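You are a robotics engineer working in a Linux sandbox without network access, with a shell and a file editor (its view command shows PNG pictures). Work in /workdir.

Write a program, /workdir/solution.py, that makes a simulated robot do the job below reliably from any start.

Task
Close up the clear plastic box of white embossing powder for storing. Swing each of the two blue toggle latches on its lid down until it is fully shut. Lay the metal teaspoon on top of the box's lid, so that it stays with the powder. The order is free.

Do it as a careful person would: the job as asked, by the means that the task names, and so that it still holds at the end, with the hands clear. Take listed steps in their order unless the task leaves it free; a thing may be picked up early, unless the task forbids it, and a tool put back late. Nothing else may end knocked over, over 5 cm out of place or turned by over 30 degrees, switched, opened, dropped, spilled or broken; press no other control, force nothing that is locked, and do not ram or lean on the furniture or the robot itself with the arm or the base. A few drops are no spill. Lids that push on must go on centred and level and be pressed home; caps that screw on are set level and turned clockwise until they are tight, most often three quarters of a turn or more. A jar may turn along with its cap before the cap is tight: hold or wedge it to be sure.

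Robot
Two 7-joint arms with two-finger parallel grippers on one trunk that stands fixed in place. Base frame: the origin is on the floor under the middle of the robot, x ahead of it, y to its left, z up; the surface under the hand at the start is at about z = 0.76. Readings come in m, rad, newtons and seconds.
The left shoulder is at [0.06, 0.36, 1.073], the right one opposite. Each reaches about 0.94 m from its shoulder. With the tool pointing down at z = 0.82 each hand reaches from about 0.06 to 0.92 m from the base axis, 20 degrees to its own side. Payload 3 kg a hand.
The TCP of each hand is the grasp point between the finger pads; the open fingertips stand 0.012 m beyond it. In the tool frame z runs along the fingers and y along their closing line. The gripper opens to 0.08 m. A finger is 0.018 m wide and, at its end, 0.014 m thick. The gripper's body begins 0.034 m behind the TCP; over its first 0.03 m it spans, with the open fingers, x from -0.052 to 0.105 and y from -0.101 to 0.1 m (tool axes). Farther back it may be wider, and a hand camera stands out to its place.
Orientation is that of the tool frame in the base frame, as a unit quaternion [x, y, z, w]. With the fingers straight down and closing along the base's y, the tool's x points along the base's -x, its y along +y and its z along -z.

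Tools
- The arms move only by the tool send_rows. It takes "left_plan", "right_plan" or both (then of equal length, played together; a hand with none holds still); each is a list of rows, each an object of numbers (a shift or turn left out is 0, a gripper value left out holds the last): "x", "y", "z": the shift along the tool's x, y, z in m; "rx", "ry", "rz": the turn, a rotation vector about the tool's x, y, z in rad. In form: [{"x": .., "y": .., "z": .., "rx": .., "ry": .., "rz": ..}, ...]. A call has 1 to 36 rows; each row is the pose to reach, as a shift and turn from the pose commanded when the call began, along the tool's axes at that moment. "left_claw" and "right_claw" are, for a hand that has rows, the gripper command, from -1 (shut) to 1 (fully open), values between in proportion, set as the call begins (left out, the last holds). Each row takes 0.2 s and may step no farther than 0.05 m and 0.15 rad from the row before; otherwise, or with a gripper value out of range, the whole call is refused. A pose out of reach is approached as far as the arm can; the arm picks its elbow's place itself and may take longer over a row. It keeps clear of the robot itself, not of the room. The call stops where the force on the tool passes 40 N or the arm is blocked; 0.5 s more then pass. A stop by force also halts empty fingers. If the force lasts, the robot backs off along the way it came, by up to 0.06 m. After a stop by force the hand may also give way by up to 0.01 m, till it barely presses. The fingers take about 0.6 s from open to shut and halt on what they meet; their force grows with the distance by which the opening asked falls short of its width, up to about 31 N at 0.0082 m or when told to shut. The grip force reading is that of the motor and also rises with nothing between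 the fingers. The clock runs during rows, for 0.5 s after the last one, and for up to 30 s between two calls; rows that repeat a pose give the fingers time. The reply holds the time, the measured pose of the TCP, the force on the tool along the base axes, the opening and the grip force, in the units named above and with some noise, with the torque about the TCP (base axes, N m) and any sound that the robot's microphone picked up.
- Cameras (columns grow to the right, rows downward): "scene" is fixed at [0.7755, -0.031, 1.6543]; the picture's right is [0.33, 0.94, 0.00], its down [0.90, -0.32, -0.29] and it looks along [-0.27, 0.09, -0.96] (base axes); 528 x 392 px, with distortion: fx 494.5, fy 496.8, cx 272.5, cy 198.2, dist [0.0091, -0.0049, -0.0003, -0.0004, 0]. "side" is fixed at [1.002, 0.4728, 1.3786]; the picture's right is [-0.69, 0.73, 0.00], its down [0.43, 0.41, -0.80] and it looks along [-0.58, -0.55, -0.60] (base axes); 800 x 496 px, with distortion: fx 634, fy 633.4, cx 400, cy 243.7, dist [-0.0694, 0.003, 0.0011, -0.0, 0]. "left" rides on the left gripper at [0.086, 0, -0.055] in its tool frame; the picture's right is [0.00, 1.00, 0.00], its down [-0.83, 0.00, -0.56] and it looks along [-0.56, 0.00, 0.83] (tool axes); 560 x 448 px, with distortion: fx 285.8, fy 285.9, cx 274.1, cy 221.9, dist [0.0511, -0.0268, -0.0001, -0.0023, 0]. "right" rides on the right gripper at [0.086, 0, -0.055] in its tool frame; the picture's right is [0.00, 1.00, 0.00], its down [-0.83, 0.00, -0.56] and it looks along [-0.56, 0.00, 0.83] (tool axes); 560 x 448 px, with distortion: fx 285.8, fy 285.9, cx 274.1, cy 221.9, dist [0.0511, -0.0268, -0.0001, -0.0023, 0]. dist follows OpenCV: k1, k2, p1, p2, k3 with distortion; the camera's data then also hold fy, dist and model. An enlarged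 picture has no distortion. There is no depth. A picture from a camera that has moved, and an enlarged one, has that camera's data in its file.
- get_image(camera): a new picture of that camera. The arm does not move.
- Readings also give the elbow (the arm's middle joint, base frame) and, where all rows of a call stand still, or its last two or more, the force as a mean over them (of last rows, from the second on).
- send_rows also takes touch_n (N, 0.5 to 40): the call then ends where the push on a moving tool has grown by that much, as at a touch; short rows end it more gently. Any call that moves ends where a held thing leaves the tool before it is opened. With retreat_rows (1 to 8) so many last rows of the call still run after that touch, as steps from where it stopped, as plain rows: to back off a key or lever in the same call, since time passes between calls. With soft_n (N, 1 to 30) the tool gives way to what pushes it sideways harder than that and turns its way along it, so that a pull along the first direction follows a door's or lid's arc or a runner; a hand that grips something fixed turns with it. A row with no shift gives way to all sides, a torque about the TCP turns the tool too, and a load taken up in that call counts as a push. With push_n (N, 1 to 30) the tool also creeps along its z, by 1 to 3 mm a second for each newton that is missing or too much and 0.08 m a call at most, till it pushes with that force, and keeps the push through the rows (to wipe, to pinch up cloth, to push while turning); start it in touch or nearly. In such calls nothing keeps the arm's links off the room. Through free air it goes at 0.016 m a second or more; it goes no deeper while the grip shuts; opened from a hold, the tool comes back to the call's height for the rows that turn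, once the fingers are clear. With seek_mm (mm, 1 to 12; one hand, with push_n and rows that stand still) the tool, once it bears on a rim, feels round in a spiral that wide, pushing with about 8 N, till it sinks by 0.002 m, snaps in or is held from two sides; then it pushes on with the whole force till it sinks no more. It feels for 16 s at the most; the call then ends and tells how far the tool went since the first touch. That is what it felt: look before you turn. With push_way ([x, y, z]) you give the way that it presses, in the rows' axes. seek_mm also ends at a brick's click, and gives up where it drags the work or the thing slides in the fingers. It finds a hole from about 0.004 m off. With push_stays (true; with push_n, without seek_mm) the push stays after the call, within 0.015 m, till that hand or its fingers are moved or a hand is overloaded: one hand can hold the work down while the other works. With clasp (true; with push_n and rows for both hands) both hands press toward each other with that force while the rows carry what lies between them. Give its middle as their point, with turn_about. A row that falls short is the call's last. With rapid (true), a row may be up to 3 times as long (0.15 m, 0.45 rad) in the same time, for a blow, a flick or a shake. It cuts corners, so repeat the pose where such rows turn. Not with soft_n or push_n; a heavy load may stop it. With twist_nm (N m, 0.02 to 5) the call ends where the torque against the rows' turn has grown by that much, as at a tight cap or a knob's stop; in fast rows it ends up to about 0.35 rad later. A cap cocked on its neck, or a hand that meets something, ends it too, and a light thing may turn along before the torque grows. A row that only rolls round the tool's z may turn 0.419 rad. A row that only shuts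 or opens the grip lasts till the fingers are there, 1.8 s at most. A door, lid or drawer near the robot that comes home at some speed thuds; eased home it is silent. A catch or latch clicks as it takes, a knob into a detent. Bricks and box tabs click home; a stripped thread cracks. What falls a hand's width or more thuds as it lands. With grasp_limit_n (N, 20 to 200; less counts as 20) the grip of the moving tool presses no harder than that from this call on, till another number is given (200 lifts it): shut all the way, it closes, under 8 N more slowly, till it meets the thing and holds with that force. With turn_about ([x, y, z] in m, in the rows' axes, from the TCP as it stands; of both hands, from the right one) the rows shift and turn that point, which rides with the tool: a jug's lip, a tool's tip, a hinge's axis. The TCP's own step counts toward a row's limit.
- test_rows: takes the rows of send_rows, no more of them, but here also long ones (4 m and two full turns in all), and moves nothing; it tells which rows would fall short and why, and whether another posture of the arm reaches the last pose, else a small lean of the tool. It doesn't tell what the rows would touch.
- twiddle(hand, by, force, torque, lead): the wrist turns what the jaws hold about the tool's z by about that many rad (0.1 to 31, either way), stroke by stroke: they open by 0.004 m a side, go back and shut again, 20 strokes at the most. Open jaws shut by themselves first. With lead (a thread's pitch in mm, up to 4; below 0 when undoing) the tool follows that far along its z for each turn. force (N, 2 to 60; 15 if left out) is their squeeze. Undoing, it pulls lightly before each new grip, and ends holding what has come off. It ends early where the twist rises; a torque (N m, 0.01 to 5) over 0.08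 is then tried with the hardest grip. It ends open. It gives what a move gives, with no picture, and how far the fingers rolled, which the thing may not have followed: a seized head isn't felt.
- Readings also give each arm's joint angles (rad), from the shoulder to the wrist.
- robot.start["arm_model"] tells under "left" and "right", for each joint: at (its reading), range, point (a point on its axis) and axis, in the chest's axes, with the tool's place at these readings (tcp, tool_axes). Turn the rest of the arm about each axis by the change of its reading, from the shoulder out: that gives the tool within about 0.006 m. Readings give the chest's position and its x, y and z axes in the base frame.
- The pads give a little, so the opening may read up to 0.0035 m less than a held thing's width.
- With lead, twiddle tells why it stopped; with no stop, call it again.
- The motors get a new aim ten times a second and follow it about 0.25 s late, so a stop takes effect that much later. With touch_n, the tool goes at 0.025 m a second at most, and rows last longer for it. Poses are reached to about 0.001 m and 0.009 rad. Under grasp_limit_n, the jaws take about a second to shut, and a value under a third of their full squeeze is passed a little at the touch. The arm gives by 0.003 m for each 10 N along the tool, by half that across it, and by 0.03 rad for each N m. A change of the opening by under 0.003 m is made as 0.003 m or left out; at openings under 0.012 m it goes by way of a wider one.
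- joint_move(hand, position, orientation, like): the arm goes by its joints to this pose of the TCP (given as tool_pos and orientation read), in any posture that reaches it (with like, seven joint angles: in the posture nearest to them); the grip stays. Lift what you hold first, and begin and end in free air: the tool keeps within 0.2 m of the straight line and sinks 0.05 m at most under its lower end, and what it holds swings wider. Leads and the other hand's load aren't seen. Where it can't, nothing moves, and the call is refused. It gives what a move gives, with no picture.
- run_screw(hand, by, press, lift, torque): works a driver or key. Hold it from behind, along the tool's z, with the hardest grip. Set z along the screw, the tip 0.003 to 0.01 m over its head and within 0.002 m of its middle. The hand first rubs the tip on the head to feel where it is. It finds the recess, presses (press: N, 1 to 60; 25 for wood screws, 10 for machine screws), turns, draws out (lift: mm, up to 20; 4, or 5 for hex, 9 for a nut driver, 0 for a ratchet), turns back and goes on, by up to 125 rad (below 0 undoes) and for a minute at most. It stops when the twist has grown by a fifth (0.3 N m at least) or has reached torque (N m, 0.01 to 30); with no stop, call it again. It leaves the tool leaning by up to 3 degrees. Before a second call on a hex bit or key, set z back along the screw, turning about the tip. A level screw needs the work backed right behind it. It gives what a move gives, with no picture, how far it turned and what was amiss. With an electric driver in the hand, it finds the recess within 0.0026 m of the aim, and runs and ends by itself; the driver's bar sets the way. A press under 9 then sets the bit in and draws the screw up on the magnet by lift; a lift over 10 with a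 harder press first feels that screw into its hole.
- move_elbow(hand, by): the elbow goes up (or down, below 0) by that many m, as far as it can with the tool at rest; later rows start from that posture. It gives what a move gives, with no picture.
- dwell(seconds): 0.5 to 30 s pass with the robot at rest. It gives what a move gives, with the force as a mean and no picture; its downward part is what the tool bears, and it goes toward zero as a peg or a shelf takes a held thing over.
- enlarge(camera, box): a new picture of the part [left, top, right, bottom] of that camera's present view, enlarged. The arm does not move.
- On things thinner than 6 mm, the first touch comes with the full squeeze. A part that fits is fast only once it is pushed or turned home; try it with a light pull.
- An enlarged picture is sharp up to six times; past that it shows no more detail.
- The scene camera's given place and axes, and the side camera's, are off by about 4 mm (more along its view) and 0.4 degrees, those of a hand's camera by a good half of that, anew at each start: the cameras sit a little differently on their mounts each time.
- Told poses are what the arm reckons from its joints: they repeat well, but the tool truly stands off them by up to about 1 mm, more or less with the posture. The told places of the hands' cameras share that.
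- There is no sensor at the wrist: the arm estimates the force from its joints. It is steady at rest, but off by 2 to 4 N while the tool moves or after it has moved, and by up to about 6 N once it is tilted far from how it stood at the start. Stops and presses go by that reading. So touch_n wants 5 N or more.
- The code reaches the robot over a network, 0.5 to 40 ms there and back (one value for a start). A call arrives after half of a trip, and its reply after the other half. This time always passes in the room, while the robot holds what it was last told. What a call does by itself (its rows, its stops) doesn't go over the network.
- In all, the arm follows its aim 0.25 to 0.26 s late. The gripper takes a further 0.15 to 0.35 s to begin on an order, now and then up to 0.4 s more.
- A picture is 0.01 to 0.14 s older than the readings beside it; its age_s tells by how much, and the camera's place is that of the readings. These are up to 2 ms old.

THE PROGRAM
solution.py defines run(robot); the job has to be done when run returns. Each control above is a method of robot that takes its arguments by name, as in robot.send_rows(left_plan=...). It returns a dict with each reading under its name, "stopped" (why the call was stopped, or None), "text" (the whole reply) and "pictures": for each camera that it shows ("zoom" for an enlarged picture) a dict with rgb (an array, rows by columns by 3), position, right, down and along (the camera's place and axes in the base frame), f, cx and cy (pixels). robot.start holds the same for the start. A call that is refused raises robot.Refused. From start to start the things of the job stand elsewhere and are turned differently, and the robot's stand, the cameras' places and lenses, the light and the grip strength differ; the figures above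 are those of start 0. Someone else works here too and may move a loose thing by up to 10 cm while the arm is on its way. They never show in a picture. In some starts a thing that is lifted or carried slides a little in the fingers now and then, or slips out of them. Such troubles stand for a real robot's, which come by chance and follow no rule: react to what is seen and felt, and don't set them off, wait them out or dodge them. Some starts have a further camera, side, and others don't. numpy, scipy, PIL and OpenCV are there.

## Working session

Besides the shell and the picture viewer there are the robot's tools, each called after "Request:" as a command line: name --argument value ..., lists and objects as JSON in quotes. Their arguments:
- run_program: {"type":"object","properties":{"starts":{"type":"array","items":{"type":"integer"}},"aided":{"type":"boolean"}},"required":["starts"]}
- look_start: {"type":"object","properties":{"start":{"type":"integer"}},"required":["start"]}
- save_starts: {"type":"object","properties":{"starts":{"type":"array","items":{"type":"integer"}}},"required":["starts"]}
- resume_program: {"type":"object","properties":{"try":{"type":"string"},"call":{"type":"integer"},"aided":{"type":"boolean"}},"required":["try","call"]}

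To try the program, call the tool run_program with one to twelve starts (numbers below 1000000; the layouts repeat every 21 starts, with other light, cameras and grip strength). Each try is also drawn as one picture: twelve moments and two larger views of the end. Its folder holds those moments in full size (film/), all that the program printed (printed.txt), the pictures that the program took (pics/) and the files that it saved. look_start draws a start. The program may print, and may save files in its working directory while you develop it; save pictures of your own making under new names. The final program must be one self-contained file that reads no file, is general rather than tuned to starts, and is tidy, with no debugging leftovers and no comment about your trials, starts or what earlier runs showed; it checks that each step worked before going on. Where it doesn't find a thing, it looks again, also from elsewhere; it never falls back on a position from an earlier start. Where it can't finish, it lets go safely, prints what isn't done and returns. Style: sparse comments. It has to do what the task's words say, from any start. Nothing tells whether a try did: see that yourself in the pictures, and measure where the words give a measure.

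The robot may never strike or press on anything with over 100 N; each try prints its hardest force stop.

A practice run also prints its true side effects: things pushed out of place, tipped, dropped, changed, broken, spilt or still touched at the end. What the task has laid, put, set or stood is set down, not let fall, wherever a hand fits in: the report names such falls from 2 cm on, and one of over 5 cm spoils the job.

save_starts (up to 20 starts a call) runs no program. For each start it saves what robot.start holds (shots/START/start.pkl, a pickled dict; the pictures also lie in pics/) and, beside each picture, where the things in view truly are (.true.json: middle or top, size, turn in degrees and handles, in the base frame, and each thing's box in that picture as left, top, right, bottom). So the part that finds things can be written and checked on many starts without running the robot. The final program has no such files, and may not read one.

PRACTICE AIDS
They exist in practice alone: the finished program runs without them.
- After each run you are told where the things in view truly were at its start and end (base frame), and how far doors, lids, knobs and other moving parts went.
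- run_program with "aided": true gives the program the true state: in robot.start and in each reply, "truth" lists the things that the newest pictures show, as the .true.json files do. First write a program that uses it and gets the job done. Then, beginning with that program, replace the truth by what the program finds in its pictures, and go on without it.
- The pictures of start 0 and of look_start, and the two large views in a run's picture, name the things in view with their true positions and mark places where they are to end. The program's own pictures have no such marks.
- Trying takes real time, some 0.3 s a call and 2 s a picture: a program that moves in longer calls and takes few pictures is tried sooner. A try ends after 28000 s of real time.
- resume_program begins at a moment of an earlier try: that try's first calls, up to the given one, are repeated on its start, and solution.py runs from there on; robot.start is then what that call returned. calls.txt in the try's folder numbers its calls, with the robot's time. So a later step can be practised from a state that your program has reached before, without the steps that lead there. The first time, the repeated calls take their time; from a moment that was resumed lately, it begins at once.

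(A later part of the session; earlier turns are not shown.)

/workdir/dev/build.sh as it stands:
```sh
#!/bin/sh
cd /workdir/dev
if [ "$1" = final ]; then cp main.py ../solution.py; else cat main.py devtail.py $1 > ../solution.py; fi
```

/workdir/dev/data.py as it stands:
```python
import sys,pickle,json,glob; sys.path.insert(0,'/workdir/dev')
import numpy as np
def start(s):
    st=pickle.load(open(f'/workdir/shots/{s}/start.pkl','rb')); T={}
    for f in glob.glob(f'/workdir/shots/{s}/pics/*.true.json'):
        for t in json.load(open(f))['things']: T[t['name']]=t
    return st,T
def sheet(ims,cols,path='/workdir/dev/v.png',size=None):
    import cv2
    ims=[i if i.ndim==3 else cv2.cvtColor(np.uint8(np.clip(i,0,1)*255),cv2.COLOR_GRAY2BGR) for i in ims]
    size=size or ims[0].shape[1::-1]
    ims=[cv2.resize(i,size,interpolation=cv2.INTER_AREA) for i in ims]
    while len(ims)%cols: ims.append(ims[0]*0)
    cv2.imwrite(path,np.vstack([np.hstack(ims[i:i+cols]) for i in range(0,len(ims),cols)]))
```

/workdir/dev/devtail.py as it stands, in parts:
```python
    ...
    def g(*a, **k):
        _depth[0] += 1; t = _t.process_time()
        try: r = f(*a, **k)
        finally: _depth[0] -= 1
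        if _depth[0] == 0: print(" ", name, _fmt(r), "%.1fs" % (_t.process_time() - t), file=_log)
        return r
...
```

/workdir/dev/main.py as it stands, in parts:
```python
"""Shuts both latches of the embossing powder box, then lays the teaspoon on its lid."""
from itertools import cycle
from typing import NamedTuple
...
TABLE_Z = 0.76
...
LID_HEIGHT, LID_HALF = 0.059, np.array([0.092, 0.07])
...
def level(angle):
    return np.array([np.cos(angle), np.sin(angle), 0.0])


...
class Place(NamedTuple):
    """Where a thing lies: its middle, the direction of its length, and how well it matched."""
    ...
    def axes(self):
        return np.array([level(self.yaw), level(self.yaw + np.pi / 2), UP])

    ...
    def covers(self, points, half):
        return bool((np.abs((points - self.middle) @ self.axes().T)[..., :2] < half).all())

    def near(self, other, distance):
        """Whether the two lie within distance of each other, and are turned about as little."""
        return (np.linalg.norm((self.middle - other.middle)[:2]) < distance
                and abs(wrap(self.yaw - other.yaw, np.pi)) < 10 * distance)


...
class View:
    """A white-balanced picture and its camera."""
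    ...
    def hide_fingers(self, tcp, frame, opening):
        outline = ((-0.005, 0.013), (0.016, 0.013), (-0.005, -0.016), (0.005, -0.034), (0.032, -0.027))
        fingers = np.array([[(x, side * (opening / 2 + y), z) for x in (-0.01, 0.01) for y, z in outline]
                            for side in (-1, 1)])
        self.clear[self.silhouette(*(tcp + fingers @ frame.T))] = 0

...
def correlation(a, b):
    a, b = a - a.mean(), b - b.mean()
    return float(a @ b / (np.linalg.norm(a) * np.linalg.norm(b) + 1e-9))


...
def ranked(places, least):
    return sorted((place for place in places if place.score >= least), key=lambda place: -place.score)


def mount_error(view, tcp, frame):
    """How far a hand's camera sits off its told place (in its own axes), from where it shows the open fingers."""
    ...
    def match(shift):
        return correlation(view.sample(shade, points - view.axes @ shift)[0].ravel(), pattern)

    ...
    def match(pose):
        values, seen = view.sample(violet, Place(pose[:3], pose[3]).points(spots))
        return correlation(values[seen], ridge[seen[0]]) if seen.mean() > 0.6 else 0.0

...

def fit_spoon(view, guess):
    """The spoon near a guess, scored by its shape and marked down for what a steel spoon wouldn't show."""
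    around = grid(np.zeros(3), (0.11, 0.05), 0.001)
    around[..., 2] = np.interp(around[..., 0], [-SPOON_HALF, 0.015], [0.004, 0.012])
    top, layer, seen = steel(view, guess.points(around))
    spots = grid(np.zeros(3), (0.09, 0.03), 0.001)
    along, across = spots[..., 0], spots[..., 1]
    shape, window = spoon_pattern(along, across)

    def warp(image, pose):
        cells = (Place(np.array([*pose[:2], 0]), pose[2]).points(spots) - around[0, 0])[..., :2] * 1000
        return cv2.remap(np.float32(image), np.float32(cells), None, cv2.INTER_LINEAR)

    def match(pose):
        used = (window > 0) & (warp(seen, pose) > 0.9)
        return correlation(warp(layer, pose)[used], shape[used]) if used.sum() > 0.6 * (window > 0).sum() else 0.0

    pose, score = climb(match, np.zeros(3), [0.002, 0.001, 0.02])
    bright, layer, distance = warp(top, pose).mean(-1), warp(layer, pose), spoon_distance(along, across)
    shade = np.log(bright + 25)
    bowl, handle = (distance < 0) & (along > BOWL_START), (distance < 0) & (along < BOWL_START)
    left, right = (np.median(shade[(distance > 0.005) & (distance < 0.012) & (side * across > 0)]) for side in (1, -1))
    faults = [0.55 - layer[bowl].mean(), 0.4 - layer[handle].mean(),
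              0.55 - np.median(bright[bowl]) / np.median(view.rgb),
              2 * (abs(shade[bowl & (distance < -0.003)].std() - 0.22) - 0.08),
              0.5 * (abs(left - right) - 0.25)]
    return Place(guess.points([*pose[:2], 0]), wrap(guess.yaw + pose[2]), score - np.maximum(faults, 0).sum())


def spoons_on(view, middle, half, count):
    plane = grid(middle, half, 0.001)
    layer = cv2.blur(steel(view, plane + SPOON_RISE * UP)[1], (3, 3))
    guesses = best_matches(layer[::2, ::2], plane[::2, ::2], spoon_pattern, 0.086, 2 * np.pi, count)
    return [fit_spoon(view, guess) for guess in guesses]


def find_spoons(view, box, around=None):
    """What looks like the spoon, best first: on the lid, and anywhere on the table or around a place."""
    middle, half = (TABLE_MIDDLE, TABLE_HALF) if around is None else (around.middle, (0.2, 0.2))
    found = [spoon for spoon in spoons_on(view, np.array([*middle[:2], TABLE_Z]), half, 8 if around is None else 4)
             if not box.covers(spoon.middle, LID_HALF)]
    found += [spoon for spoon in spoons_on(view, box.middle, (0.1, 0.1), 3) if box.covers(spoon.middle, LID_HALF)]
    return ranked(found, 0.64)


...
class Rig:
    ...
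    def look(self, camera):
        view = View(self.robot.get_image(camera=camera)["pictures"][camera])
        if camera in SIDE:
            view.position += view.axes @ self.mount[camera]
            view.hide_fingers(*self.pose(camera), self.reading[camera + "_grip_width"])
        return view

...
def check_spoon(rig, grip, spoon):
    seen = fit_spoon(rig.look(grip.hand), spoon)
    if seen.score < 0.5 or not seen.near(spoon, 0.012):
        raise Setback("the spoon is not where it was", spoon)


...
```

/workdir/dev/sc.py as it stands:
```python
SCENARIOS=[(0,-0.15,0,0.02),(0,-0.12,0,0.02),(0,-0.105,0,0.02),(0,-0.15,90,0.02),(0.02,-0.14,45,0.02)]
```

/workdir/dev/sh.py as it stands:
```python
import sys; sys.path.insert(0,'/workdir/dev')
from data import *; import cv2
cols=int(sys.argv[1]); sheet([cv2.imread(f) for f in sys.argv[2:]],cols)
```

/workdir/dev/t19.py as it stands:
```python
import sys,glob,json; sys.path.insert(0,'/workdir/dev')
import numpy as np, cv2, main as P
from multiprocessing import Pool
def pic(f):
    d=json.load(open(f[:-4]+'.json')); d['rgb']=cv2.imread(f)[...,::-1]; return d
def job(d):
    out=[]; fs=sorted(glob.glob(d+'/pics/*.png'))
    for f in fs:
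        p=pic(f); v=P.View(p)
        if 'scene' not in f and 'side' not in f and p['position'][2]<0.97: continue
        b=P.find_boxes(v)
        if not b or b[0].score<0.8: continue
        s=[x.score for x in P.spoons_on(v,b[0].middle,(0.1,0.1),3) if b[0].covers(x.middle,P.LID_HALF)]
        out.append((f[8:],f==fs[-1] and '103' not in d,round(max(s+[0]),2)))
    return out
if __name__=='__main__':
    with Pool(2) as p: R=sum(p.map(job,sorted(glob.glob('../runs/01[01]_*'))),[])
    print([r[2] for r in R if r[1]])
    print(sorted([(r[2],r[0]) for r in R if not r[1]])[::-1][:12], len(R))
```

```bash
cd /workdir/dev; P=../runs/014_start2/pics; python sh.py 3 $P/050_right.png $P/056_right.png $P/084_right.png $P/091_right.png $P/114_right.png $P/100_right.png
```

```text
(no output)
```

View /workdir/dev/v.png

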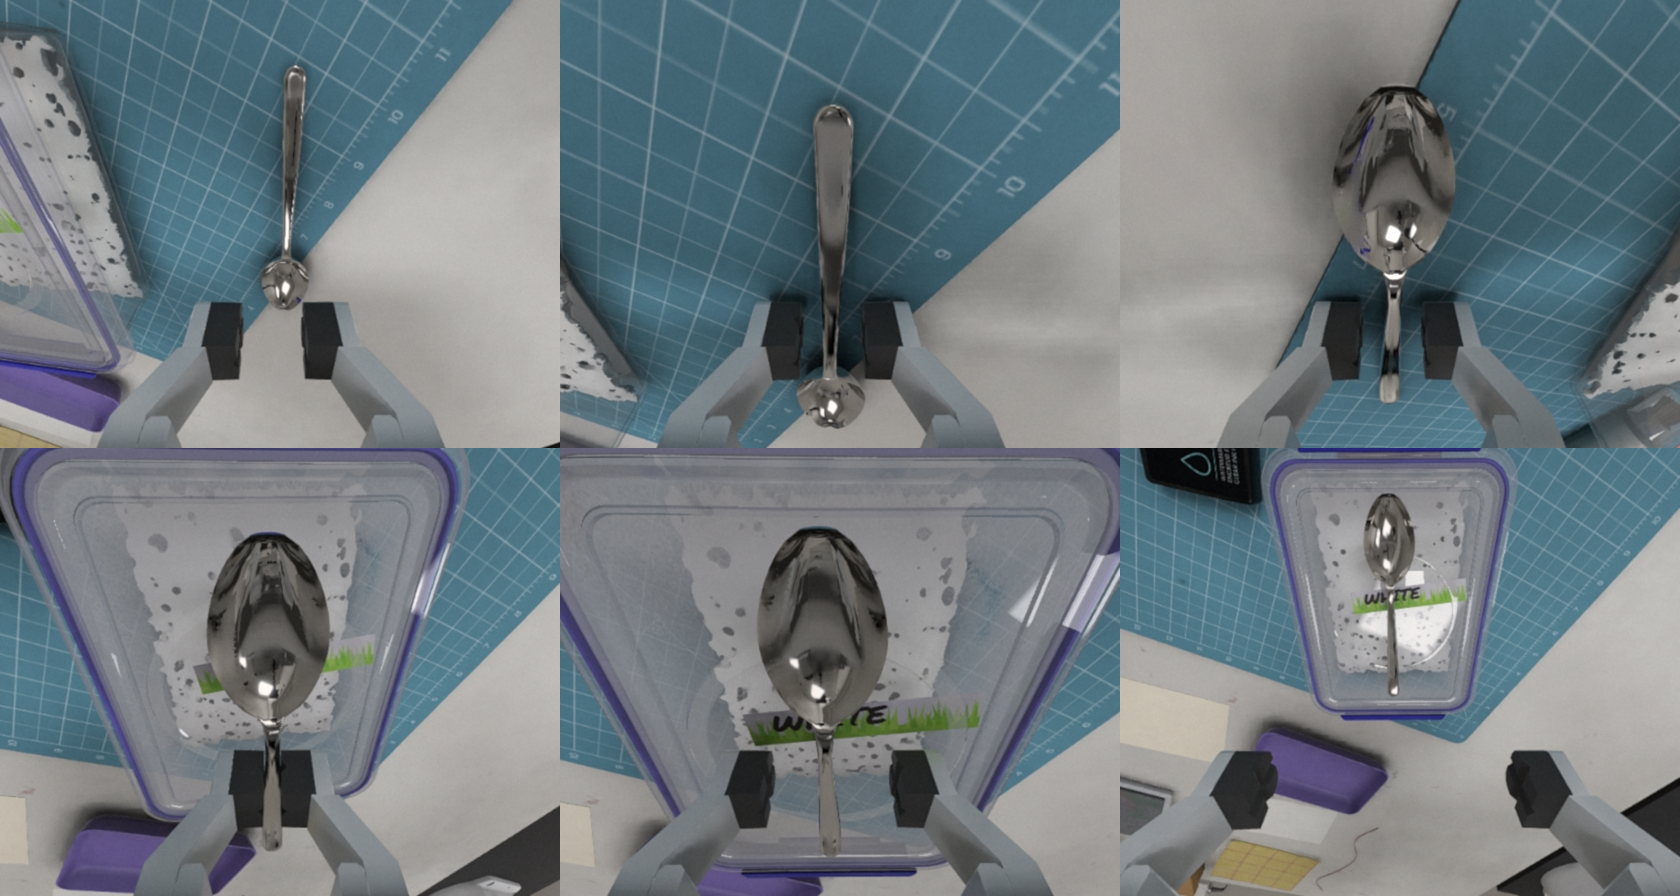

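```bash
cd /workdir/dev; cat t13.py | head -50; cat t14.py | head -40; cat hv.py | head -30
```

```text
from hv import *; import p3 as P, time
from t10 import views
from multiprocessing import Pool
cv2.setNumThreads(1)
for a in sys.argv[2:]: P.K[a.split("=")[0]]=float(a.split("=")[1])
def tool(p):
    ax=np.column_stack([p[k] for k in ('right','down','along')]); C=np.array([[0,1,0],[-0.8290,0,-0.5592],[-0.5592,0,0.8290]]).T
    R=ax@C.T; return np.array(p['position'])-R@[0.086,0,-0.055],R
def get(key):
    kind,a,b=key; w=0.08
    if kind=='run':
        v,T,p=load(P,a,b,hand=None if b[0] in 'lr' else HAND[a])
        if 'mid' in b or b=='sp_lo': w=0.04
    else:
        st,T=start(a)
        if b not in st['pictures']: return None,None
        p=st['pictures'][b]; v=P.View(p)
        if b in ('left','right'): v.position+=v.axes@P.mount_error(v,*tool(p))
    if v.rgb.shape[:2]==(448,560): v.hide_fingers(*tool(p),w)
    return v,T.get('teaspoon')
def work(key):
    v,t=get(key)
    if t is None: return []
    c=np.array(t['centre']); z=0.819 if c[2]>0.8 or 'shut' in key[2] else 0.76
    if v.rgb.shape[:2]==(448,560): mid,half=np.array([*(v.position+v.axes[:,2]*0.15)[:2],z]),(0.3,0.3)
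    else: mid,half=np.array([0.56,0,z]),(0.45,0.75)
    if z>0.8: mid,half=np.array([0.7,0.02,z]),(0.13,0.13)
    out=[]; u=P.level(np.radians(t['yaw']))
    for fine,f in P.find_spoons(v,mid,half):
        e=fine.middle-c; out.append((key,tuple(fine),f,(e@u,np.cross(u,e)[2],P.wrap(fine.yaw-np.radians(t['yaw'])))))
    return out
if __name__=='__main__':
    V=[k for k in views() if sys.argv[1]=='all' or k[0]=='run']
    with Pool(2) as p: F=sum(p.map(work,V),[])
    pickle.dump(F,open('feats.pkl','wb'))
import pickle,numpy as np
np.set_printoptions(precision=2,suppress=True,linewidth=200)
F=pickle.load(open('feats.pkl','rb')); names=list(F[0][2]); X=np.array([[f[2][n] for n in names] for f in F]); E=np.array([f[3] for f in F])
pos=(np.abs(E[:,0])<0.025)&(np.abs(E[:,1])<0.02)&(np.abs(E[:,2])<0.2); neg=np.hypot(E[:,0],E[:,1])>0.08
D={n:X[:,i] for i,n in enumerate(names)}
print(pos.sum(),neg.sum())
for i,n in enumerate(names): print(n.ljust(7),np.percentile(X[pos,i],[0,3,10,50,90,97,100]),np.percentile(X[neg,i],[0,3,10,50,90,97,100]))
r=lambda x:np.maximum(x,0)
s=D['ncc']-r(0.55-D['bowl'])-r(0.4-D['hmean'])-r(0.55-D['lum'])-r(D['bg']-0.25)*0.5-2*r(0.14-D['var']); pos&=D['seen']>0.85
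print(names)
for i in np.argsort(-s*neg)[:10]: print('N %.2f'%s[i],F[i][0][1:],F[i][1][0][:2],X[i])
for i in np.argsort(s+10*~pos)[:16]: print('P %.2f'%s[i],F[i][0][1:],F[i][1][0][:2],X[i])
keys={f[0] for f in F}; got={F[i][0] for i in np.where(pos)[0]}
print('missed',sorted([k[1:] for k in keys-got if k[0]=='run' and 'shut' not in k[2]]),[k[1:] for k in sorted(keys-got) if k[2] in('scene','side')])
m=pos&np.array([f[0][0]=='run' and 'scene' not in f[0][2] for f in F]); print(np.percentile(E[m]*[1000,1000,57.3],[0,10,50,90,100],axis=0).T)
import sys; sys.path.insert(0,'/workdir/dev')
import pickle,glob,os,numpy as np,cv2
from data import *
from scipy.spatial.transform import Rotation
_sh={}
def shifts(P,run):
    if run not in _sh:
        f=f'/workdir/runs/{run}/start.pkl'
        st=pickle.load(open(f,'rb')) if os.path.exists(f) else start(int(run.split('start')[1]))[0]
        _sh[run]={h:P.mount_error(P.View(st['pictures'][h]),np.array(st[h+'_tool_pos']),Rotation.from_quat(st[h+'_orientation']).as_matrix()) for h in ('left','right')}
    return _sh[run]
HAND={'009_start3':'right','009_start9':'left','009_start19':'right','008_start6':'left'}
def load(P,run,name,hand=None):
    p,T=pickle.load(open(f'/workdir/runs/{run}/{name}.pkl','rb')); v=P.View(p)
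    if p['rgb'].shape[:2]==(448,560):
        if hand is None:
            hand={'l':'left','r':'right'}[name[0]] if name[0] in 'lr' else HAND[run]
        v.position+=v.axes@shifts(P,run)[hand]
    return v,T,p
```

```bash
cd /workdir/dev; python - <<'EOF'
s=open('main.py').read()
s=s.replace('def fit_spoon(view, guess):','def fit_spoon(view, guess, share_seen=0.6):')
s=s.replace('''        return correlation(warp(layer, pose)[used], shape[used]) if used.sum() > 0.6 * (window > 0).sum() else 0.0
''','''        return correlation(warp(layer, pose)[used], shape[used]) if used[window > 0].mean() > share_seen else 0.0
''')
s=s.replace('''    seen = fit_spoon(rig.look(grip.hand), spoon)
    if seen.score < 0.5 or''','''    seen = fit_spoon(rig.look(grip.hand), spoon, share_seen=0.35)
    if seen.score < 0.4 or''')
s=s.replace('''    found = [spoon for spoon in spoons_on(view, np.array([*middle[:2], TABLE_Z]), half, 8 if around is None else 4)
             if not box.covers(spoon.middle, LID_HALF)]
    found += [spoon for spoon in spoons_on(view, box.middle, (0.1, 0.1), 3) if box.covers(spoon.middle, LID_HALF)]
    return ranked(found, 0.64)
''','''    on_table = spoons_on(view, np.array([*middle[:2], TABLE_Z]), half, 8 if around is None else 4)
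    on_lid = spoons_on(view, box.middle, LID_HALF + 0.02, 3)

    def in_line_with_lid(spoon):
        sight = view.position - spoon.middle
        return box.covers(spoon.middle + sight * (box.middle[2] - spoon.middle[2]) / sight[2], LID_HALF)

    return ranked([*filterfalse(in_line_with_lid, on_table), *filter(in_line_with_lid, on_lid)], 0.64)
''')
s=s.replace('from itertools import cycle','from itertools import cycle, filterfalse')
open('main.py','w').write(s)
EOF
cat > t21.py <<'EOF'
from t19 import *
import re
def tool(p):
    ax=np.column_stack([p[k] for k in ('right','down','along')]); C=np.array([[0,1,0],[-0.8290,0,-0.5592],[-0.5592,0,0.8290]]).T
    R=ax@C.T; return np.array(p['position'])-R@[0.086,0,-0.055],R
def entries(d):
    "pictures of a run with the log lines that follow them"
    fs=[f for f in sorted(glob.glob(d+'/pics/*.png')) if '/000_' not in f]; L=open(d+'/log.txt').read().split('\n')
    idx=[i for i,l in enumerate(L) if l.startswith('look')]; out=[]; k=0
    for i in idx:
        cam=L[i].split()[1]
        while k<len(fs) and not fs[k].endswith(cam+'.png'): k+=1
        if k>=len(fs): break
        w=next((float(re.findall(r'w(0\.\d+)',l)[0]) for l in L[i::-1] if l.startswith('move')),0.08)
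        out.append((fs[k],cam,w,L[i+1])); k+=1
    return out
def view(d,f,cam,w):
    p=pic(f); v=P.View(p)
    if cam in P.SIDE:
        p0=pic(d+f'/pics/000_{cam}.png'); v.position+=v.axes@P.mount_error(P.View(p0),*tool(p0)); v.hide_fingers(*tool(p),w)
    return v
def job(d):
    out=[]; rng=np.random.default_rng(0)
    for f,cam,w,l in entries(d)[:60]:
        m=re.match(r'  fit_spoon \((\S+) (\S+) (\S+) (\S+) s(\S+)\)',l)
        if not m: continue
        x,y,z,a,s=map(float,m.groups()); g=P.Place(np.array([x,y,z]),np.radians(a)); v=view(d,f,cam,w)
        t=P.fit_spoon(v,g,0.35); neg=[]
        for _ in range(8):
            q=P.Place(g.middle+P.level(rng.uniform(0,7))*rng.uniform(0.02,0.06),g.yaw+rng.normal()*0.2)
            r=P.fit_spoon(v,q,0.35); neg.append(r.score if r.near(q,0.012) else -1)
        out.append((f[8:],round(v.position[2]-z,3),s,round(t.score,2),round(max(neg),2)))
    return out
if __name__=='__main__':
    with Pool(2) as p: R=sum(p.map(job,sorted(glob.glob('../runs/01[014]_*'))),[])
    for r in sorted(R,key=lambda r:r[3])[:16]: print(*r)
    print(np.sort([r[4] for r in R])[::-1][:20],len(R))
EOF
python t21.py
```

```text
011_start105/pics/026_left.png 0.114 -0.8 -0.85 -1
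010_start100/pics/026_right.png 0.109 0.05 0.07 -0.86
014_start2/pics/163_right.png 0.067 0.48 0.47 -1
014_start2/pics/199_right.png 0.065 0.48 0.49 -1
014_start2/pics/114_right.png 0.066 0.52 0.5 -0.95
014_start2/pics/175_right.png 0.067 0.5 0.5 -0.38
014_start2/pics/187_right.png 0.067 0.49 0.5 -0.43
011_start108/pics/031_right.png 0.069 0.58 0.54 -1
014_start2/pics/169_right.png 0.135 0.7 0.69 0.02
011_start111/pics/051_right.png 0.073 0.72 0.71 0.15
014_start2/pics/157_right.png 0.135 0.72 0.72 0.21
014_start2/pics/181_right.png 0.135 0.73 0.72 -0.29
014_start2/pics/108_right.png 0.135 0.72 0.73 -1
014_start2/pics/193_right.png 0.135 0.73 0.73 -0.22
011_start108/pics/026_right.png 0.113 0.77 0.76 -1
011_start110/pics/031_left.png 0.065 0.76 0.76 0.11
[ 0.4   0.37  0.35  0.23  0.21  0.18  0.15  0.11  0.02 -0.06 -0.22 -0.29
 -0.32 -0.36 -0.36 -0.38 -0.43 -0.43 -0.44 -0.52] 54
```

```bash
cd /workdir/dev; sed -i 's/if seen.score < 0.4 or/if seen.score < 0.3 or/' main.py; echo "SCENARIOS=[(0,-0.105,0,0.02),(0,-0.15,90,0.02),(0.02,-0.14,45,0.02),(0,-0.095,0,0.086),(0,-0.085,10,0.086)]" > sc.py; ./build.sh "sc.py drop.py"
```

```text
(no output)
```

Request:
run_program --starts '[4]' --aided true

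```text
start 4: the program ran to its end; ended at 992 s after 526 calls; force stops 0; side effects: spoon was dropped, not set down; teaspoon was let fall 8 cm into its place; picture: runs/015_start4/film.png
truly, at the start (base frame, m): right powder box latch middle [0.724, -0.119, 0.821], turned to 100.0 degrees (shut 0.0, open 100.0); left powder box latch middle [0.637, 0.053, 0.821], turned to 100.0 degrees (shut 0.0, open 100.0); teaspoon middle [0.323, -0.066, 0.767], turned 77.0 degrees; powder box lid middle [0.681, -0.033, 0.815], turned -63.0 degrees; heat tool switch middle [0.678, -0.327, 0.792], turned to -0.0 degrees (shut 0.0, open -22.0); heat tool middle [0.712, -0.35, 0.792], turned 10.0 degrees; large clear stamp middle [0.595, -0.255, 0.769], turned -82.0 degrees; cross-lock tweezers middle [0.757, -0.441, 0.77], turned -6.0 degrees; powder tray middle [0.665, 0.22, 0.77], turned -4.0 degrees; tweezer arm middle [0.739, -0.447, 0.768], turned to -0.0 degrees (shut 0.0, open 4.0); wire stand middle [0.777, -0.339, 0.773], turned to -0.0 degrees (shut 0.0, open 62.0); anti-static powder brush middle [0.742, -0.181, 0.778], turned 13.0 degrees; craft mat middle [0.75, -0.2, 0.761], turned -90.0 degrees; embossing powder box middle [0.681, -0.033, 0.789], turned -63.0 degrees; card front middle [0.85, 0.22, 0.76], turned -86.0 degrees; scrap paper middle [0.675, 0.37, 0.76], its own corners [[0.598, 0.418, 0.76], [0.604, 0.314, 0.76], [0.752, 0.321, 0.76], [0.746, 0.426, 0.76]], 100% lying open
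truly, at the end (base frame, m): right powder box latch middle [0.723, -0.116, 0.811], turned to -0.0 degrees (shut 0.0, open 100.0); left powder box latch middle [0.64, 0.05, 0.811], turned to -0.0 degrees (shut 0.0, open 100.0); teaspoon middle [0.61, -0.07, 0.805], turned -22.0 degrees; powder box lid middle [0.681, -0.033, 0.815], turned -64.0 degrees; piece of twine middle [0.541, 0.468, 0.761]; dust cloth middle [0.665, 0.545, 0.761], its own corners [[0.592, 0.63, 0.761], [0.579, 0.473, 0.764], [0.735, 0.459, 0.764], [0.749, 0.617, 0.762]], 100% lying open; heat tool switch middle [0.678, -0.327, 0.792], turned to -0.0 degrees (shut 0.0, open -22.0); heat tool middle [0.712, -0.35, 0.792], turned 10.0 degrees; scrap paper middle [0.675, 0.37, 0.76], its own corners [[0.598, 0.418, 0.76], [0.604, 0.314, 0.76], [0.752, 0.321, 0.76], [0.746, 0.426, 0.76]], 100% lying open; large clear stamp middle [0.595, -0.255, 0.769], turned -82.0 degrees; tweezer arm middle [0.739, -0.447, 0.768], turned to -0.0 degrees (shut 0.0, open 4.0); cross-lock tweezers middle [0.757, -0.441, 0.77], turned -6.0 degrees; heat tool cord middle [0.768, -0.604, 0.768]; gift box lid middle [0.81, 0.56, 0.794], turned -82.0 degrees; wire stand middle [0.777, -0.339, 0.773], turned to -0.0 degrees (shut 0.0, open 62.0); powder tray middle [0.665, 0.22, 0.77], turned -4.0 degrees
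truly, parts that move: right powder box latch turns from 0 (shut) to 100 (open) degrees: 100 at the start, -0 to 100 on the way, -0 at the end; left powder box latch turns from 0 (shut) to 100 (open) degrees: 100 at the start, -0 to 100 on the way, -0 at the end; heat tool switch turns from 0 (shut) to -22 (open) degrees: -0 at the start, -0 to -0 on the way, -0 at the end; tweezer arm turns from 0 (shut) to 4 (open) degrees: -0 at the start, -0 to -0 on the way, -0 at the end; wire stand turns from 0 (shut) to 62 (open) degrees: -0 at the start, -0 to -0 on the way, -0 at the end
Setback: the spoon is not where it was.
Setback: the spoon is not in sight.
(0, -0.105, 0, 0.02) spoon local [-0.004 -0.105] z 0.770 yaw -2 tilt 0 | box off [ 0.    -0.001]
  -> OK 36s spoon local [-0.003 -0.001] z 0.826 yaw 1 tilt 0 | box off [ 0.    -0.001]
(0, -0.15, 90, 0.02) spoon local [-0.003 -0.147] z 0.769 yaw -88 tilt 2 | box off [ 0.    -0.001]
  -> OK 36s spoon local [-0.004 -0.001] z 0.826 yaw -1 tilt 0 | box off [ 0.    -0.001]
(0.02, -0.14, 45, 0.02) spoon local [ 0.018 -0.144] z 0.769 yaw 44 tilt 13 | box off [ 0.    -0.001]
Setback: the fingers did not close on the handle.
Setback: the spoon is not where it was.
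  -> OK 56s spoon local [ 0.002 -0.006] z 0.826 yaw -4 tilt 18 | box off [ 0.    -0.001]
(0, -0.095, 0, 0.086) spoon local [ 0.006 -0.094] z 0.770 yaw 2 tilt 18 | box off [ 0.    -0.001]
  -> OK 36s spoon local [ 0.003 -0.   ] z 0.826 yaw 0 tilt 18 | box off [ 0.    -0.001]
(0, -0.085, 10, 0.086) spoon local [ 0.002 -0.08 ] z 0.805 yaw 41 tilt 34 | box off [ 0.    -0.001]
Setback: the spoon is not in sight.
Setback: the spoon is not where it was.
Setback: the spoon is not in sight.
Setback: the spoon is not in sight.
Setback: the spoon is not in sight.
Setback: the spoon is not in sight.
Setback: the spoon is not in sight.
Setback: the spoon is not in sight.
Setback: the spoon is not in sight.
Setback: the spoon is not in sight.
Setback: the spoon is not in sight.
Setback: the spoon is not in sight.
Setback: the spoon is not in sight.
Setback: the spoon is not in sight.
Setback: the spoon is not in sight.
Setback: the spoon is not in sight.
  -> FAILED 16 attempts failed 643s spoon local [ 0.002 -0.08 ] z 0.805 yaw 41 tilt 34 | box off [ 0.    -0.001]
```

```bash
cd /workdir; ls runs | tail -3; grep -v "^look\|^move" runs/015_start4/log.txt | cut -c1-130 | sed -n 10,95p
```

```text
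013_start102
014_start2
015_start4
  find_boxes (0.6788 -0.0309 0.8181 -63.4 s0.94) 0.1s
  latch_is_shut True 0.0s
  latch_is_shut True 0.0s
=== scenario 0 -0.105 0 0.02
  find_spoons (0.3274 -0.0715 0.7600 76.9 s0.97) 2.3s
reaches {'left': (-103, array([0., 0., 0.]))} True
  find_spoons (0.3251 -0.0629 0.7600 77.3 s0.97) 0.8s
  fit_spoon (0.3248 -0.0625 0.7600 77.4 s0.92) 0.0s
  fit_spoon (0.3302 -0.0511 0.7600 76.7 s-0.68) 0.1s
SETBACK the spoon is not where it was
reaches {'left': (-103, array([0., 0., 0.]))} True
  find_spoons  0.8s
SETBACK the spoon is not in sight
  find_spoons (0.3049 0.0189 0.7600 80.5 s0.96) 2.0s
reaches {'right': (80, array([0., 0., 0.]))} True
  find_spoons (0.2983 0.0233 0.7600 81.2 s0.95) 0.7s
  fit_spoon (0.2978 0.0227 0.7600 81.4 s0.92) 0.0s
  fit_spoon (0.2974 0.0200 0.7600 81.3 s0.70) 0.0s
--- lay
  find_spoons (0.5875 -0.0817 0.7600 114.2 s0.85) 2.0s
reaches {'right': (114, array([ 0.2347, -0.0097,  0.    ]))} True
  find_spoons (0.5834 -0.0746 0.7600 115.3 s0.94) 0.8s
  fit_spoon (0.5820 -0.0726 0.7600 115.5 s0.96) 0.0s
  fit_spoon (0.5826 -0.0731 0.7600 114.7 s0.87) 0.0s
  find_boxes (0.6795 -0.0318 0.8198 -63.5 s0.93) (0.6962 -0.0655 0.8200 -63.6 s0.75) 0.1s
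  find_boxes (0.6792 -0.0313 0.8205 -63.4 s0.92) 0.1s
  find_boxes (0.6797 -0.0326 0.8183 -63.4 s0.95) 0.1s
  fit_spoon (0.6793 -0.0319 0.8183 118.1 s0.73) 0.0s
  fit_spoon (0.7559 -0.0896 0.8183 26.1 s0.04) 0.1s
  fit_spoon (0.5718 -0.0498 0.8183 86.5 s-0.35) 0.0s
=== scenario 0 -0.15 90 0.02
reaches {'right': (117, array([0., 0., 0.]))} True
  find_spoons (0.6792 -0.0316 0.8181 118.1 s0.71) 0.8s
  fit_spoon (0.6782 -0.0293 0.8181 118.4 s0.66) 0.0s
  fit_spoon (0.6773 -0.0298 0.8181 118.5 s0.63) 0.0s
--- lay
  find_spoons (0.5516 -0.1025 0.7600 28.9 s0.89) 1.9s
reaches {'right': (29, array([ 0.0052, -0.1334,  0.    ]))} True
  find_spoons (0.5480 -0.0947 0.7600 28.8 s0.87) 0.7s
  fit_spoon (0.5483 -0.0941 0.7600 28.8 s0.82) 0.0s
  fit_spoon (0.5500 -0.0932 0.7600 28.9 s0.52) 0.0s
  find_boxes (0.6795 -0.0319 0.8199 -63.3 s0.93) (0.6957 -0.0642 0.8200 -63.2 s0.77) 0.1s
  find_boxes (0.6791 -0.0315 0.8209 -63.3 s0.90) 0.1s
  find_boxes (0.6798 -0.0326 0.8182 -63.4 s0.95) 0.1s
  fit_spoon (0.6784 -0.0311 0.8182 116.6 s0.72) 0.0s
  fit_spoon (0.7569 -0.0892 0.8182 26.2 s0.01) 0.0s
  fit_spoon (0.5719 -0.0488 0.8182 86.6 s-0.35) 0.1s
=== scenario 0.02 -0.14 45 0.02
reaches {'right': (117, array([0., 0., 0.]))} True
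  find_spoons (0.6783 -0.0293 0.8181 116.5 s0.73) 0.8s
  fit_spoon (0.6769 -0.0283 0.8181 117.0 s0.68) 0.0s
  fit_spoon (0.6767 -0.0295 0.8181 117.1 s0.62) 0.1s
--- lay
  find_spoons (0.5636 -0.1197 0.7600 -17.4 s0.80) 2.0s
reaches {'right': (-17, array([-0.0965, -0.0999,  0.    ]))} True
  find_spoons (0.5613 -0.1128 0.7600 -17.4 s0.86) 0.8s
  fit_spoon (0.5618 -0.1126 0.7600 -17.5 s0.83) 0.0s
  fit_spoon (0.5608 -0.1112 0.7600 -15.6 s0.56) 0.1s
SETBACK the fingers did not close on the handle
reaches {'right': (-17, array([-0.0976, -0.1009,  0.    ]))} True
  find_spoons (0.5609 -0.1171 0.7600 -38.0 s0.82) 0.8s
SETBACK the spoon is not where it was
reaches {'right': (142, array([0.1254, 0.0595, 0.    ]))} True
  find_spoons (0.5590 -0.1175 0.7600 -38.5 s0.88) 0.8s
  fit_spoon (0.5588 -0.1168 0.7600 -38.5 s0.87) 0.0s
  fit_spoon (0.5575 -0.1168 0.7600 -38.6 s0.85) 0.0s
  find_boxes (0.6795 -0.0317 0.8199 -63.4 s0.93) (0.6621 0.0033 0.8199 -63.5 s0.81) 0.1s
  find_boxes (0.6792 -0.0313 0.8203 -63.4 s0.92) 0.1s
  find_boxes (0.6797 -0.0323 0.8184 -63.4 s0.95) 0.1s
  fit_spoon (0.6749 -0.0359 0.8184 -67.6 s0.73) 0.0s
  fit_spoon (0.7574 -0.0893 0.8184 25.6 s0.01) 0.1s
  fit_spoon (0.5720 -0.0475 0.8184 86.6 s-0.35) 0.1s
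=== scenario 0 -0.095 0 0.086
reaches {'right': (117, array([0., 0., 0.]))} True
  find_spoons (0.6747 -0.0349 0.8181 -67.5 s0.73) 0.8s
  fit_spoon (0.6743 -0.0356 0.8181 -67.3 s0.73) 0.0s
  fit_spoon (0.6754 -0.0396 0.8181 -67.9 s0.55) 0.1s
--- lay
  find_spoons (0.6026 -0.0886 0.7600 -63.4 s0.93) 1.9s
reaches {'right': (117, array([ 0.25, -0.  ,  0.  ]))} True
  find_spoons (0.5985 -0.0811 0.7600 -62.6 s0.92) 0.8s
  fit_spoon (0.5979 -0.0809 0.7600 -62.6 s0.93) 0.0s
  fit_spoon (0.5982 -0.0796 0.7600 -62.3 s0.95) 0.1s
  find_boxes (0.6795 -0.0316 0.8200 -63.5 s0.93) (0.6590 0.0093 0.8200 -63.5 s0.76) 0.1s
  find_boxes (0.6797 -0.0314 0.8204 -63.5 s0.92) 0.1s
  find_boxes (0.6797 -0.0320 0.8186 -63.4 s0.95) 0.1s
```

View /workdir/runs/015_start4/film.png

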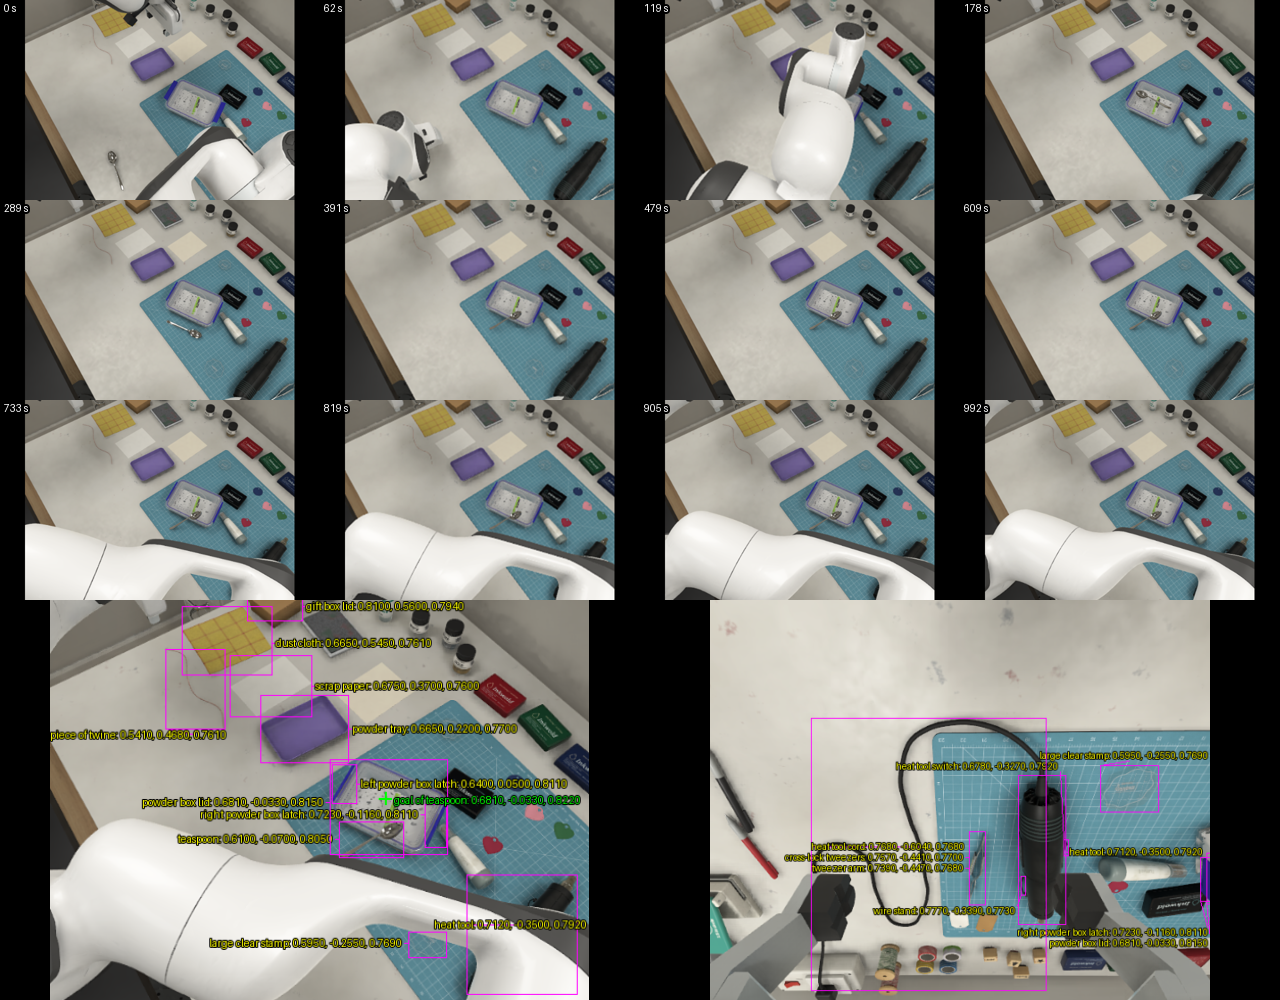

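```bash
cd /workdir/dev; ./build.sh; cat > st.sh <<'EOF'
#!/bin/sh
for d in /workdir/runs/$1*; do echo "$(basename $d): $(tr '\n' '|' < $d/printed.txt | cut -c1-400)"; grep "left the tool\|passed its" $d/log.txt | cut -c1-110; done
EOF
chmod +x st.sh
```

```text
(no output)
```

Request:
run_program --starts '[103,112,113,114,115,116,117,118,119,120,121,122]'

```text
start 103: the program ran to its end; ended at 60 s after 40 calls; force stops 0; side effects: none; picture: runs/016_start103/film.png
truly, at the start (base frame, m): right powder box latch middle [0.724, -0.019, 0.821], turned to 100.0 degrees (shut 0.0, open 100.0); left powder box latch middle [0.637, 0.153, 0.821], turned to 100.0 degrees (shut 0.0, open 100.0); teaspoon middle [0.252, 0.12, 0.767], turned 87.0 degrees; powder box lid middle [0.681, 0.067, 0.815], turned -63.0 degrees; large clear stamp middle [0.595, -0.155, 0.769], turned -82.0 degrees; heat tool switch middle [0.678, -0.227, 0.792], turned to -0.0 degrees (shut 0.0, open -22.0); heat tool middle [0.712, -0.25, 0.792], turned 10.0 degrees; anti-static powder brush middle [0.742, -0.081, 0.778], turned 13.0 degrees; craft mat middle [0.75, -0.1, 0.761], turned -90.0 degrees; brush cap middle [0.748, -0.027, 0.774], turned 13.0 degrees; wire stand middle [0.777, -0.239, 0.773], turned to -0.0 degrees (shut 0.0, open 62.0); powder tray middle [0.665, 0.32, 0.77], turned -4.0 degrees; heart tag middle [0.803, -0.094, 0.763], turned -69.0 degrees; embossing powder box middle [0.681, 0.067, 0.789], turned -63.0 degrees; cross-lock tweezers middle [0.757, -0.341, 0.77], turned -6.0 degrees; tweezer arm middle [0.739, -0.347, 0.768], turned to -0.0 degrees (shut 0.0, open 4.0)
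truly, at the end (base frame, m): right powder box latch middle [0.722, -0.016, 0.811], turned to -0.0 degrees (shut 0.0, open 100.0); left powder box latch middle [0.639, 0.15, 0.811], turned to -0.0 degrees (shut 0.0, open 100.0); teaspoon middle [0.68, 0.074, 0.826], turned 117.0 degrees; powder box lid middle [0.681, 0.067, 0.815], turned -63.0 degrees; piece of twine middle [0.541, 0.568, 0.761]; scrap paper middle [0.675, 0.47, 0.76], its own corners [[0.598, 0.518, 0.76], [0.604, 0.414, 0.76], [0.752, 0.421, 0.76], [0.746, 0.526, 0.76]], 100% lying open; gel pen middle [0.603, -0.675, 0.764], turned -92.0 degrees; powder tray middle [0.665, 0.32, 0.77], turned -4.0 degrees; dust cloth middle [0.665, 0.645, 0.761], its own corners [[0.592, 0.73, 0.761], [0.579, 0.573, 0.764], [0.735, 0.559, 0.764], [0.749, 0.717, 0.762]], 100% lying open; heat tool cord middle [0.768, -0.504, 0.768]; tweezer arm middle [0.739, -0.347, 0.768], turned to -0.0 degrees (shut 0.0, open 4.0); cross-lock tweezers middle [0.757, -0.341, 0.77], turned -6.0 degrees; heat tool middle [0.712, -0.25, 0.792], turned 10.0 degrees; heat tool switch middle [0.678, -0.227, 0.792], turned to -0.0 degrees (shut 0.0, open -22.0); gel pen middle [0.707, -0.689, 0.764], turned -83.0 degrees; card strip middle [0.55, -0.8, 0.76], turned -87.0 degrees
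truly, parts that move: right powder box latch turns from 0 (shut) to 100 (open) degrees: 100 at the start, -0 to 100 on the way, -0 at the end; left powder box latch turns from 0 (shut) to 100 (open) degrees: 100 at the start, -0 to 100 on the way, -0 at the end; heat tool switch turns from 0 (shut) to -22 (open) degrees: -0 at the start, -0 to -0 on the way, -0 at the end; wire stand turns from 0 (shut) to 62 (open) degrees: -0 at the start, -0 to -0 on the way, -0 at the end; tweezer arm turns from 0 (shut) to 4 (open) degrees: -0 at the start, -0 to -0 on the way, -0 at the end
Done: both latches are shut and the spoon lies on the lid.

start 112: the program ran to its end; ended at 58 s after 40 calls; force stops 0; side effects: none; picture: runs/016_start112/film.png
truly, at the start (base frame, m): right powder box latch middle [0.724, -0.069, 0.821], turned to 100.0 degrees (shut 0.0, open 100.0); left powder box latch middle [0.637, 0.103, 0.821], turned to 100.0 degrees (shut 0.0, open 100.0); teaspoon middle [0.362, 0.072, 0.767], turned 136.0 degrees; powder box lid middle [0.681, 0.017, 0.815], turned -63.0 degrees; powder tray middle [0.665, 0.27, 0.77], turned -4.0 degrees; scrap paper middle [0.675, 0.42, 0.76], its own corners [[0.598, 0.468, 0.76], [0.604, 0.364, 0.76], [0.752, 0.371, 0.76], [0.746, 0.476, 0.76]], 100% lying open; large clear stamp middle [0.595, -0.205, 0.769], turned -82.0 degrees; heat tool switch middle [0.678, -0.277, 0.792], turned to -0.0 degrees (shut 0.0, open -22.0); card front middle [0.85, 0.27, 0.76], turned -86.0 degrees; piece of twine middle [0.541, 0.518, 0.761]; heat tool middle [0.712, -0.3, 0.792], turned 10.0 degrees; anti-static powder brush middle [0.742, -0.131, 0.778], turned 13.0 degrees; embossing powder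 box middle [0.681, 0.017, 0.789], turned -63.0 degrees; brush cap middle [0.748, -0.077, 0.774], turned 13.0 degrees; craft mat middle [0.75, -0.15, 0.761], turned -90.0 degrees; dust cloth middle [0.665, 0.595, 0.761], its own corners [[0.592, 0.68, 0.761], [0.579, 0.523, 0.764], [0.735, 0.509, 0.764], [0.749, 0.667, 0.762]], 100% lying open
truly, at the end (base frame, m): right powder box latch middle [0.722, -0.065, 0.811], turned to -0.0 degrees (shut 0.0, open 100.0); left powder box latch middle [0.639, 0.101, 0.811], turned to -0.0 degrees (shut 0.0, open 100.0); teaspoon middle [0.677, 0.023, 0.826], turned 116.0 degrees; powder box lid middle [0.681, 0.018, 0.815], turned -63.0 degrees; piece of twine middle [0.541, 0.518, 0.761]; scrap paper middle [0.675, 0.42, 0.76], its own corners [[0.598, 0.468, 0.76], [0.604, 0.364, 0.76], [0.752, 0.371, 0.76], [0.746, 0.476, 0.76]], 100% lying open; dust cloth middle [0.665, 0.595, 0.761], its own corners [[0.592, 0.68, 0.761], [0.579, 0.523, 0.764], [0.735, 0.509, 0.764], [0.749, 0.667, 0.762]], 100% lying open; heat tool switch middle [0.678, -0.277, 0.792], turned to -0.0 degrees (shut 0.0, open -22.0); heat tool middle [0.712, -0.3, 0.792], turned 10.0 degrees; tweezer arm middle [0.739, -0.397, 0.768], turned to -0.0 degrees (shut 0.0, open 4.0); cross-lock tweezers middle [0.757, -0.391, 0.77], turned -6.0 degrees; powder tray middle [0.665, 0.27, 0.77], turned -4.0 degrees; gel pen middle [0.603, -0.725, 0.764], turned -92.0 degrees; heat tool cord middle [0.768, -0.554, 0.768]; large clear stamp middle [0.595, -0.205, 0.769], turned -82.0 degrees; wire stand middle [0.777, -0.289, 0.773], turned to -0.0 degrees (shut 0.0, open 62.0)
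truly, parts that move: right powder box latch turns from 0 (shut) to 100 (open) degrees: 100 at the start, -0 to 100 on the way, -0 at the end; left powder box latch turns from 0 (shut) to 100 (open) degrees: 100 at the start, -0 to 100 on the way, -0 at the end; heat tool switch turns from 0 (shut) to -22 (open) degrees: -0 at the start, -0 to -0 on the way, -0 at the end; tweezer arm turns from 0 (shut) to 4 (open) degrees: -0 at the start, -0 to -0 on the way, -0 at the end; wire stand turns from 0 (shut) to 62 (open) degrees: -0 at the start, -0 to -0 on the way, -0 at the end
Done: both latches are shut and the spoon lies on the lid.

start 113: the program ran to its end; ended at 74 s after 53 calls; force stops 1, the hardest at 40 N; side effects: none; picture: runs/016_start113/film.png
truly, at the start (base frame, m): right powder box latch middle [0.724, -0.119, 0.821], turned to 100.0 degrees (shut 0.0, open 100.0); left powder box latch middle [0.637, 0.053, 0.821], turned to 100.0 degrees (shut 0.0, open 100.0); teaspoon middle [0.302, 0.07, 0.767], turned -65.0 degrees; powder box lid middle [0.681, -0.033, 0.815], turned -63.0 degrees; large clear stamp middle [0.595, -0.255, 0.769], turned -82.0 degrees; heat tool switch middle [0.678, -0.327, 0.792], turned to -0.0 degrees (shut 0.0, open -22.0); heat tool middle [0.712, -0.35, 0.792], turned 10.0 degrees; anti-static powder brush middle [0.742, -0.181, 0.778], turned 13.0 degrees; powder tray middle [0.665, 0.22, 0.77], turned -4.0 degrees; craft mat middle [0.75, -0.2, 0.761], turned -90.0 degrees; brush cap middle [0.748, -0.127, 0.774], turned 13.0 degrees; wire stand middle [0.777, -0.339, 0.773], turned to -0.0 degrees (shut 0.0, open 62.0); embossing powder box middle [0.681, -0.033, 0.789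], turned -63.0 degrees; heart tag middle [0.803, -0.194, 0.763], turned -69.0 degrees; scrap paper middle [0.675, 0.37, 0.76], its own corners [[0.598, 0.418, 0.76], [0.604, 0.314, 0.76], [0.752, 0.321, 0.76], [0.746, 0.426, 0.76]], 100% lying open; cross-lock tweezers middle [0.757, -0.441, 0.77], turned -6.0 degrees
truly, at the end (base frame, m): right powder box latch middle [0.721, -0.116, 0.811], turned to -0.0 degrees (shut 0.0, open 100.0); left powder box latch middle [0.639, 0.05, 0.811], turned to -0.0 degrees (shut 0.0, open 100.0); teaspoon middle [0.68, -0.034, 0.826], turned -63.0 degrees; powder box lid middle [0.68, -0.033, 0.815], turned -64.0 degrees; piece of twine middle [0.541, 0.468, 0.761]; dust cloth middle [0.665, 0.545, 0.761], its own corners [[0.592, 0.63, 0.761], [0.579, 0.473, 0.764], [0.735, 0.459, 0.764], [0.749, 0.617, 0.762]], 100% lying open; heat tool switch middle [0.678, -0.327, 0.792], turned to -0.0 degrees (shut 0.0, open -22.0); scrap paper middle [0.675, 0.37, 0.76], its own corners [[0.598, 0.418, 0.76], [0.604, 0.314, 0.76], [0.752, 0.321, 0.76], [0.746, 0.426, 0.76]], 100% lying open; heat tool middle [0.712, -0.35, 0.792], turned 10.0 degrees; large clear stamp middle [0.595, -0.255, 0.769], turned -82.0 degrees; tweezer arm middle [0.739, -0.447, 0.768], turned to -0.0 degrees (shut 0.0, open 4.0); cross-lock tweezers middle [0.757, -0.441, 0.77], turned -6.0 degrees; heat tool cord middle [0.768, -0.604, 0.768]; gift box lid middle [0.81, 0.56, 0.794], turned -82.0 degrees; wire stand middle [0.777, -0.339, 0.773], turned to -0.0 degrees (shut 0.0, open 62.0); powder tray middle [0.665, 0.22, 0.77], turned -4.0 degrees
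truly, parts that move: right powder box latch turns from 0 (shut) to 100 (open) degrees: 100 at the start, 0 to 100 on the way, -0 at the end; left powder box latch turns from 0 (shut) to 100 (open) degrees: 100 at the start, -0 to 100 on the way, -0 at the end; heat tool switch turns from 0 (shut) to -22 (open) degrees: -0 at the start, -0 to -0 on the way, -0 at the end; wire stand turns from 0 (shut) to 62 (open) degrees: -0 at the start, -0 to -0 on the way, -0 at the end; tweezer arm turns from 0 (shut) to 4 (open) degrees: -0 at the start, -0 to -0 on the way, -0 at the end
Setback: the spoon slipped out.
Done: both latches are shut and the spoon lies on the lid.

start 114: the program ran to its end; ended at 674 s after 309 calls; force stops 0; side effects: none; picture: runs/016_start114/film.png
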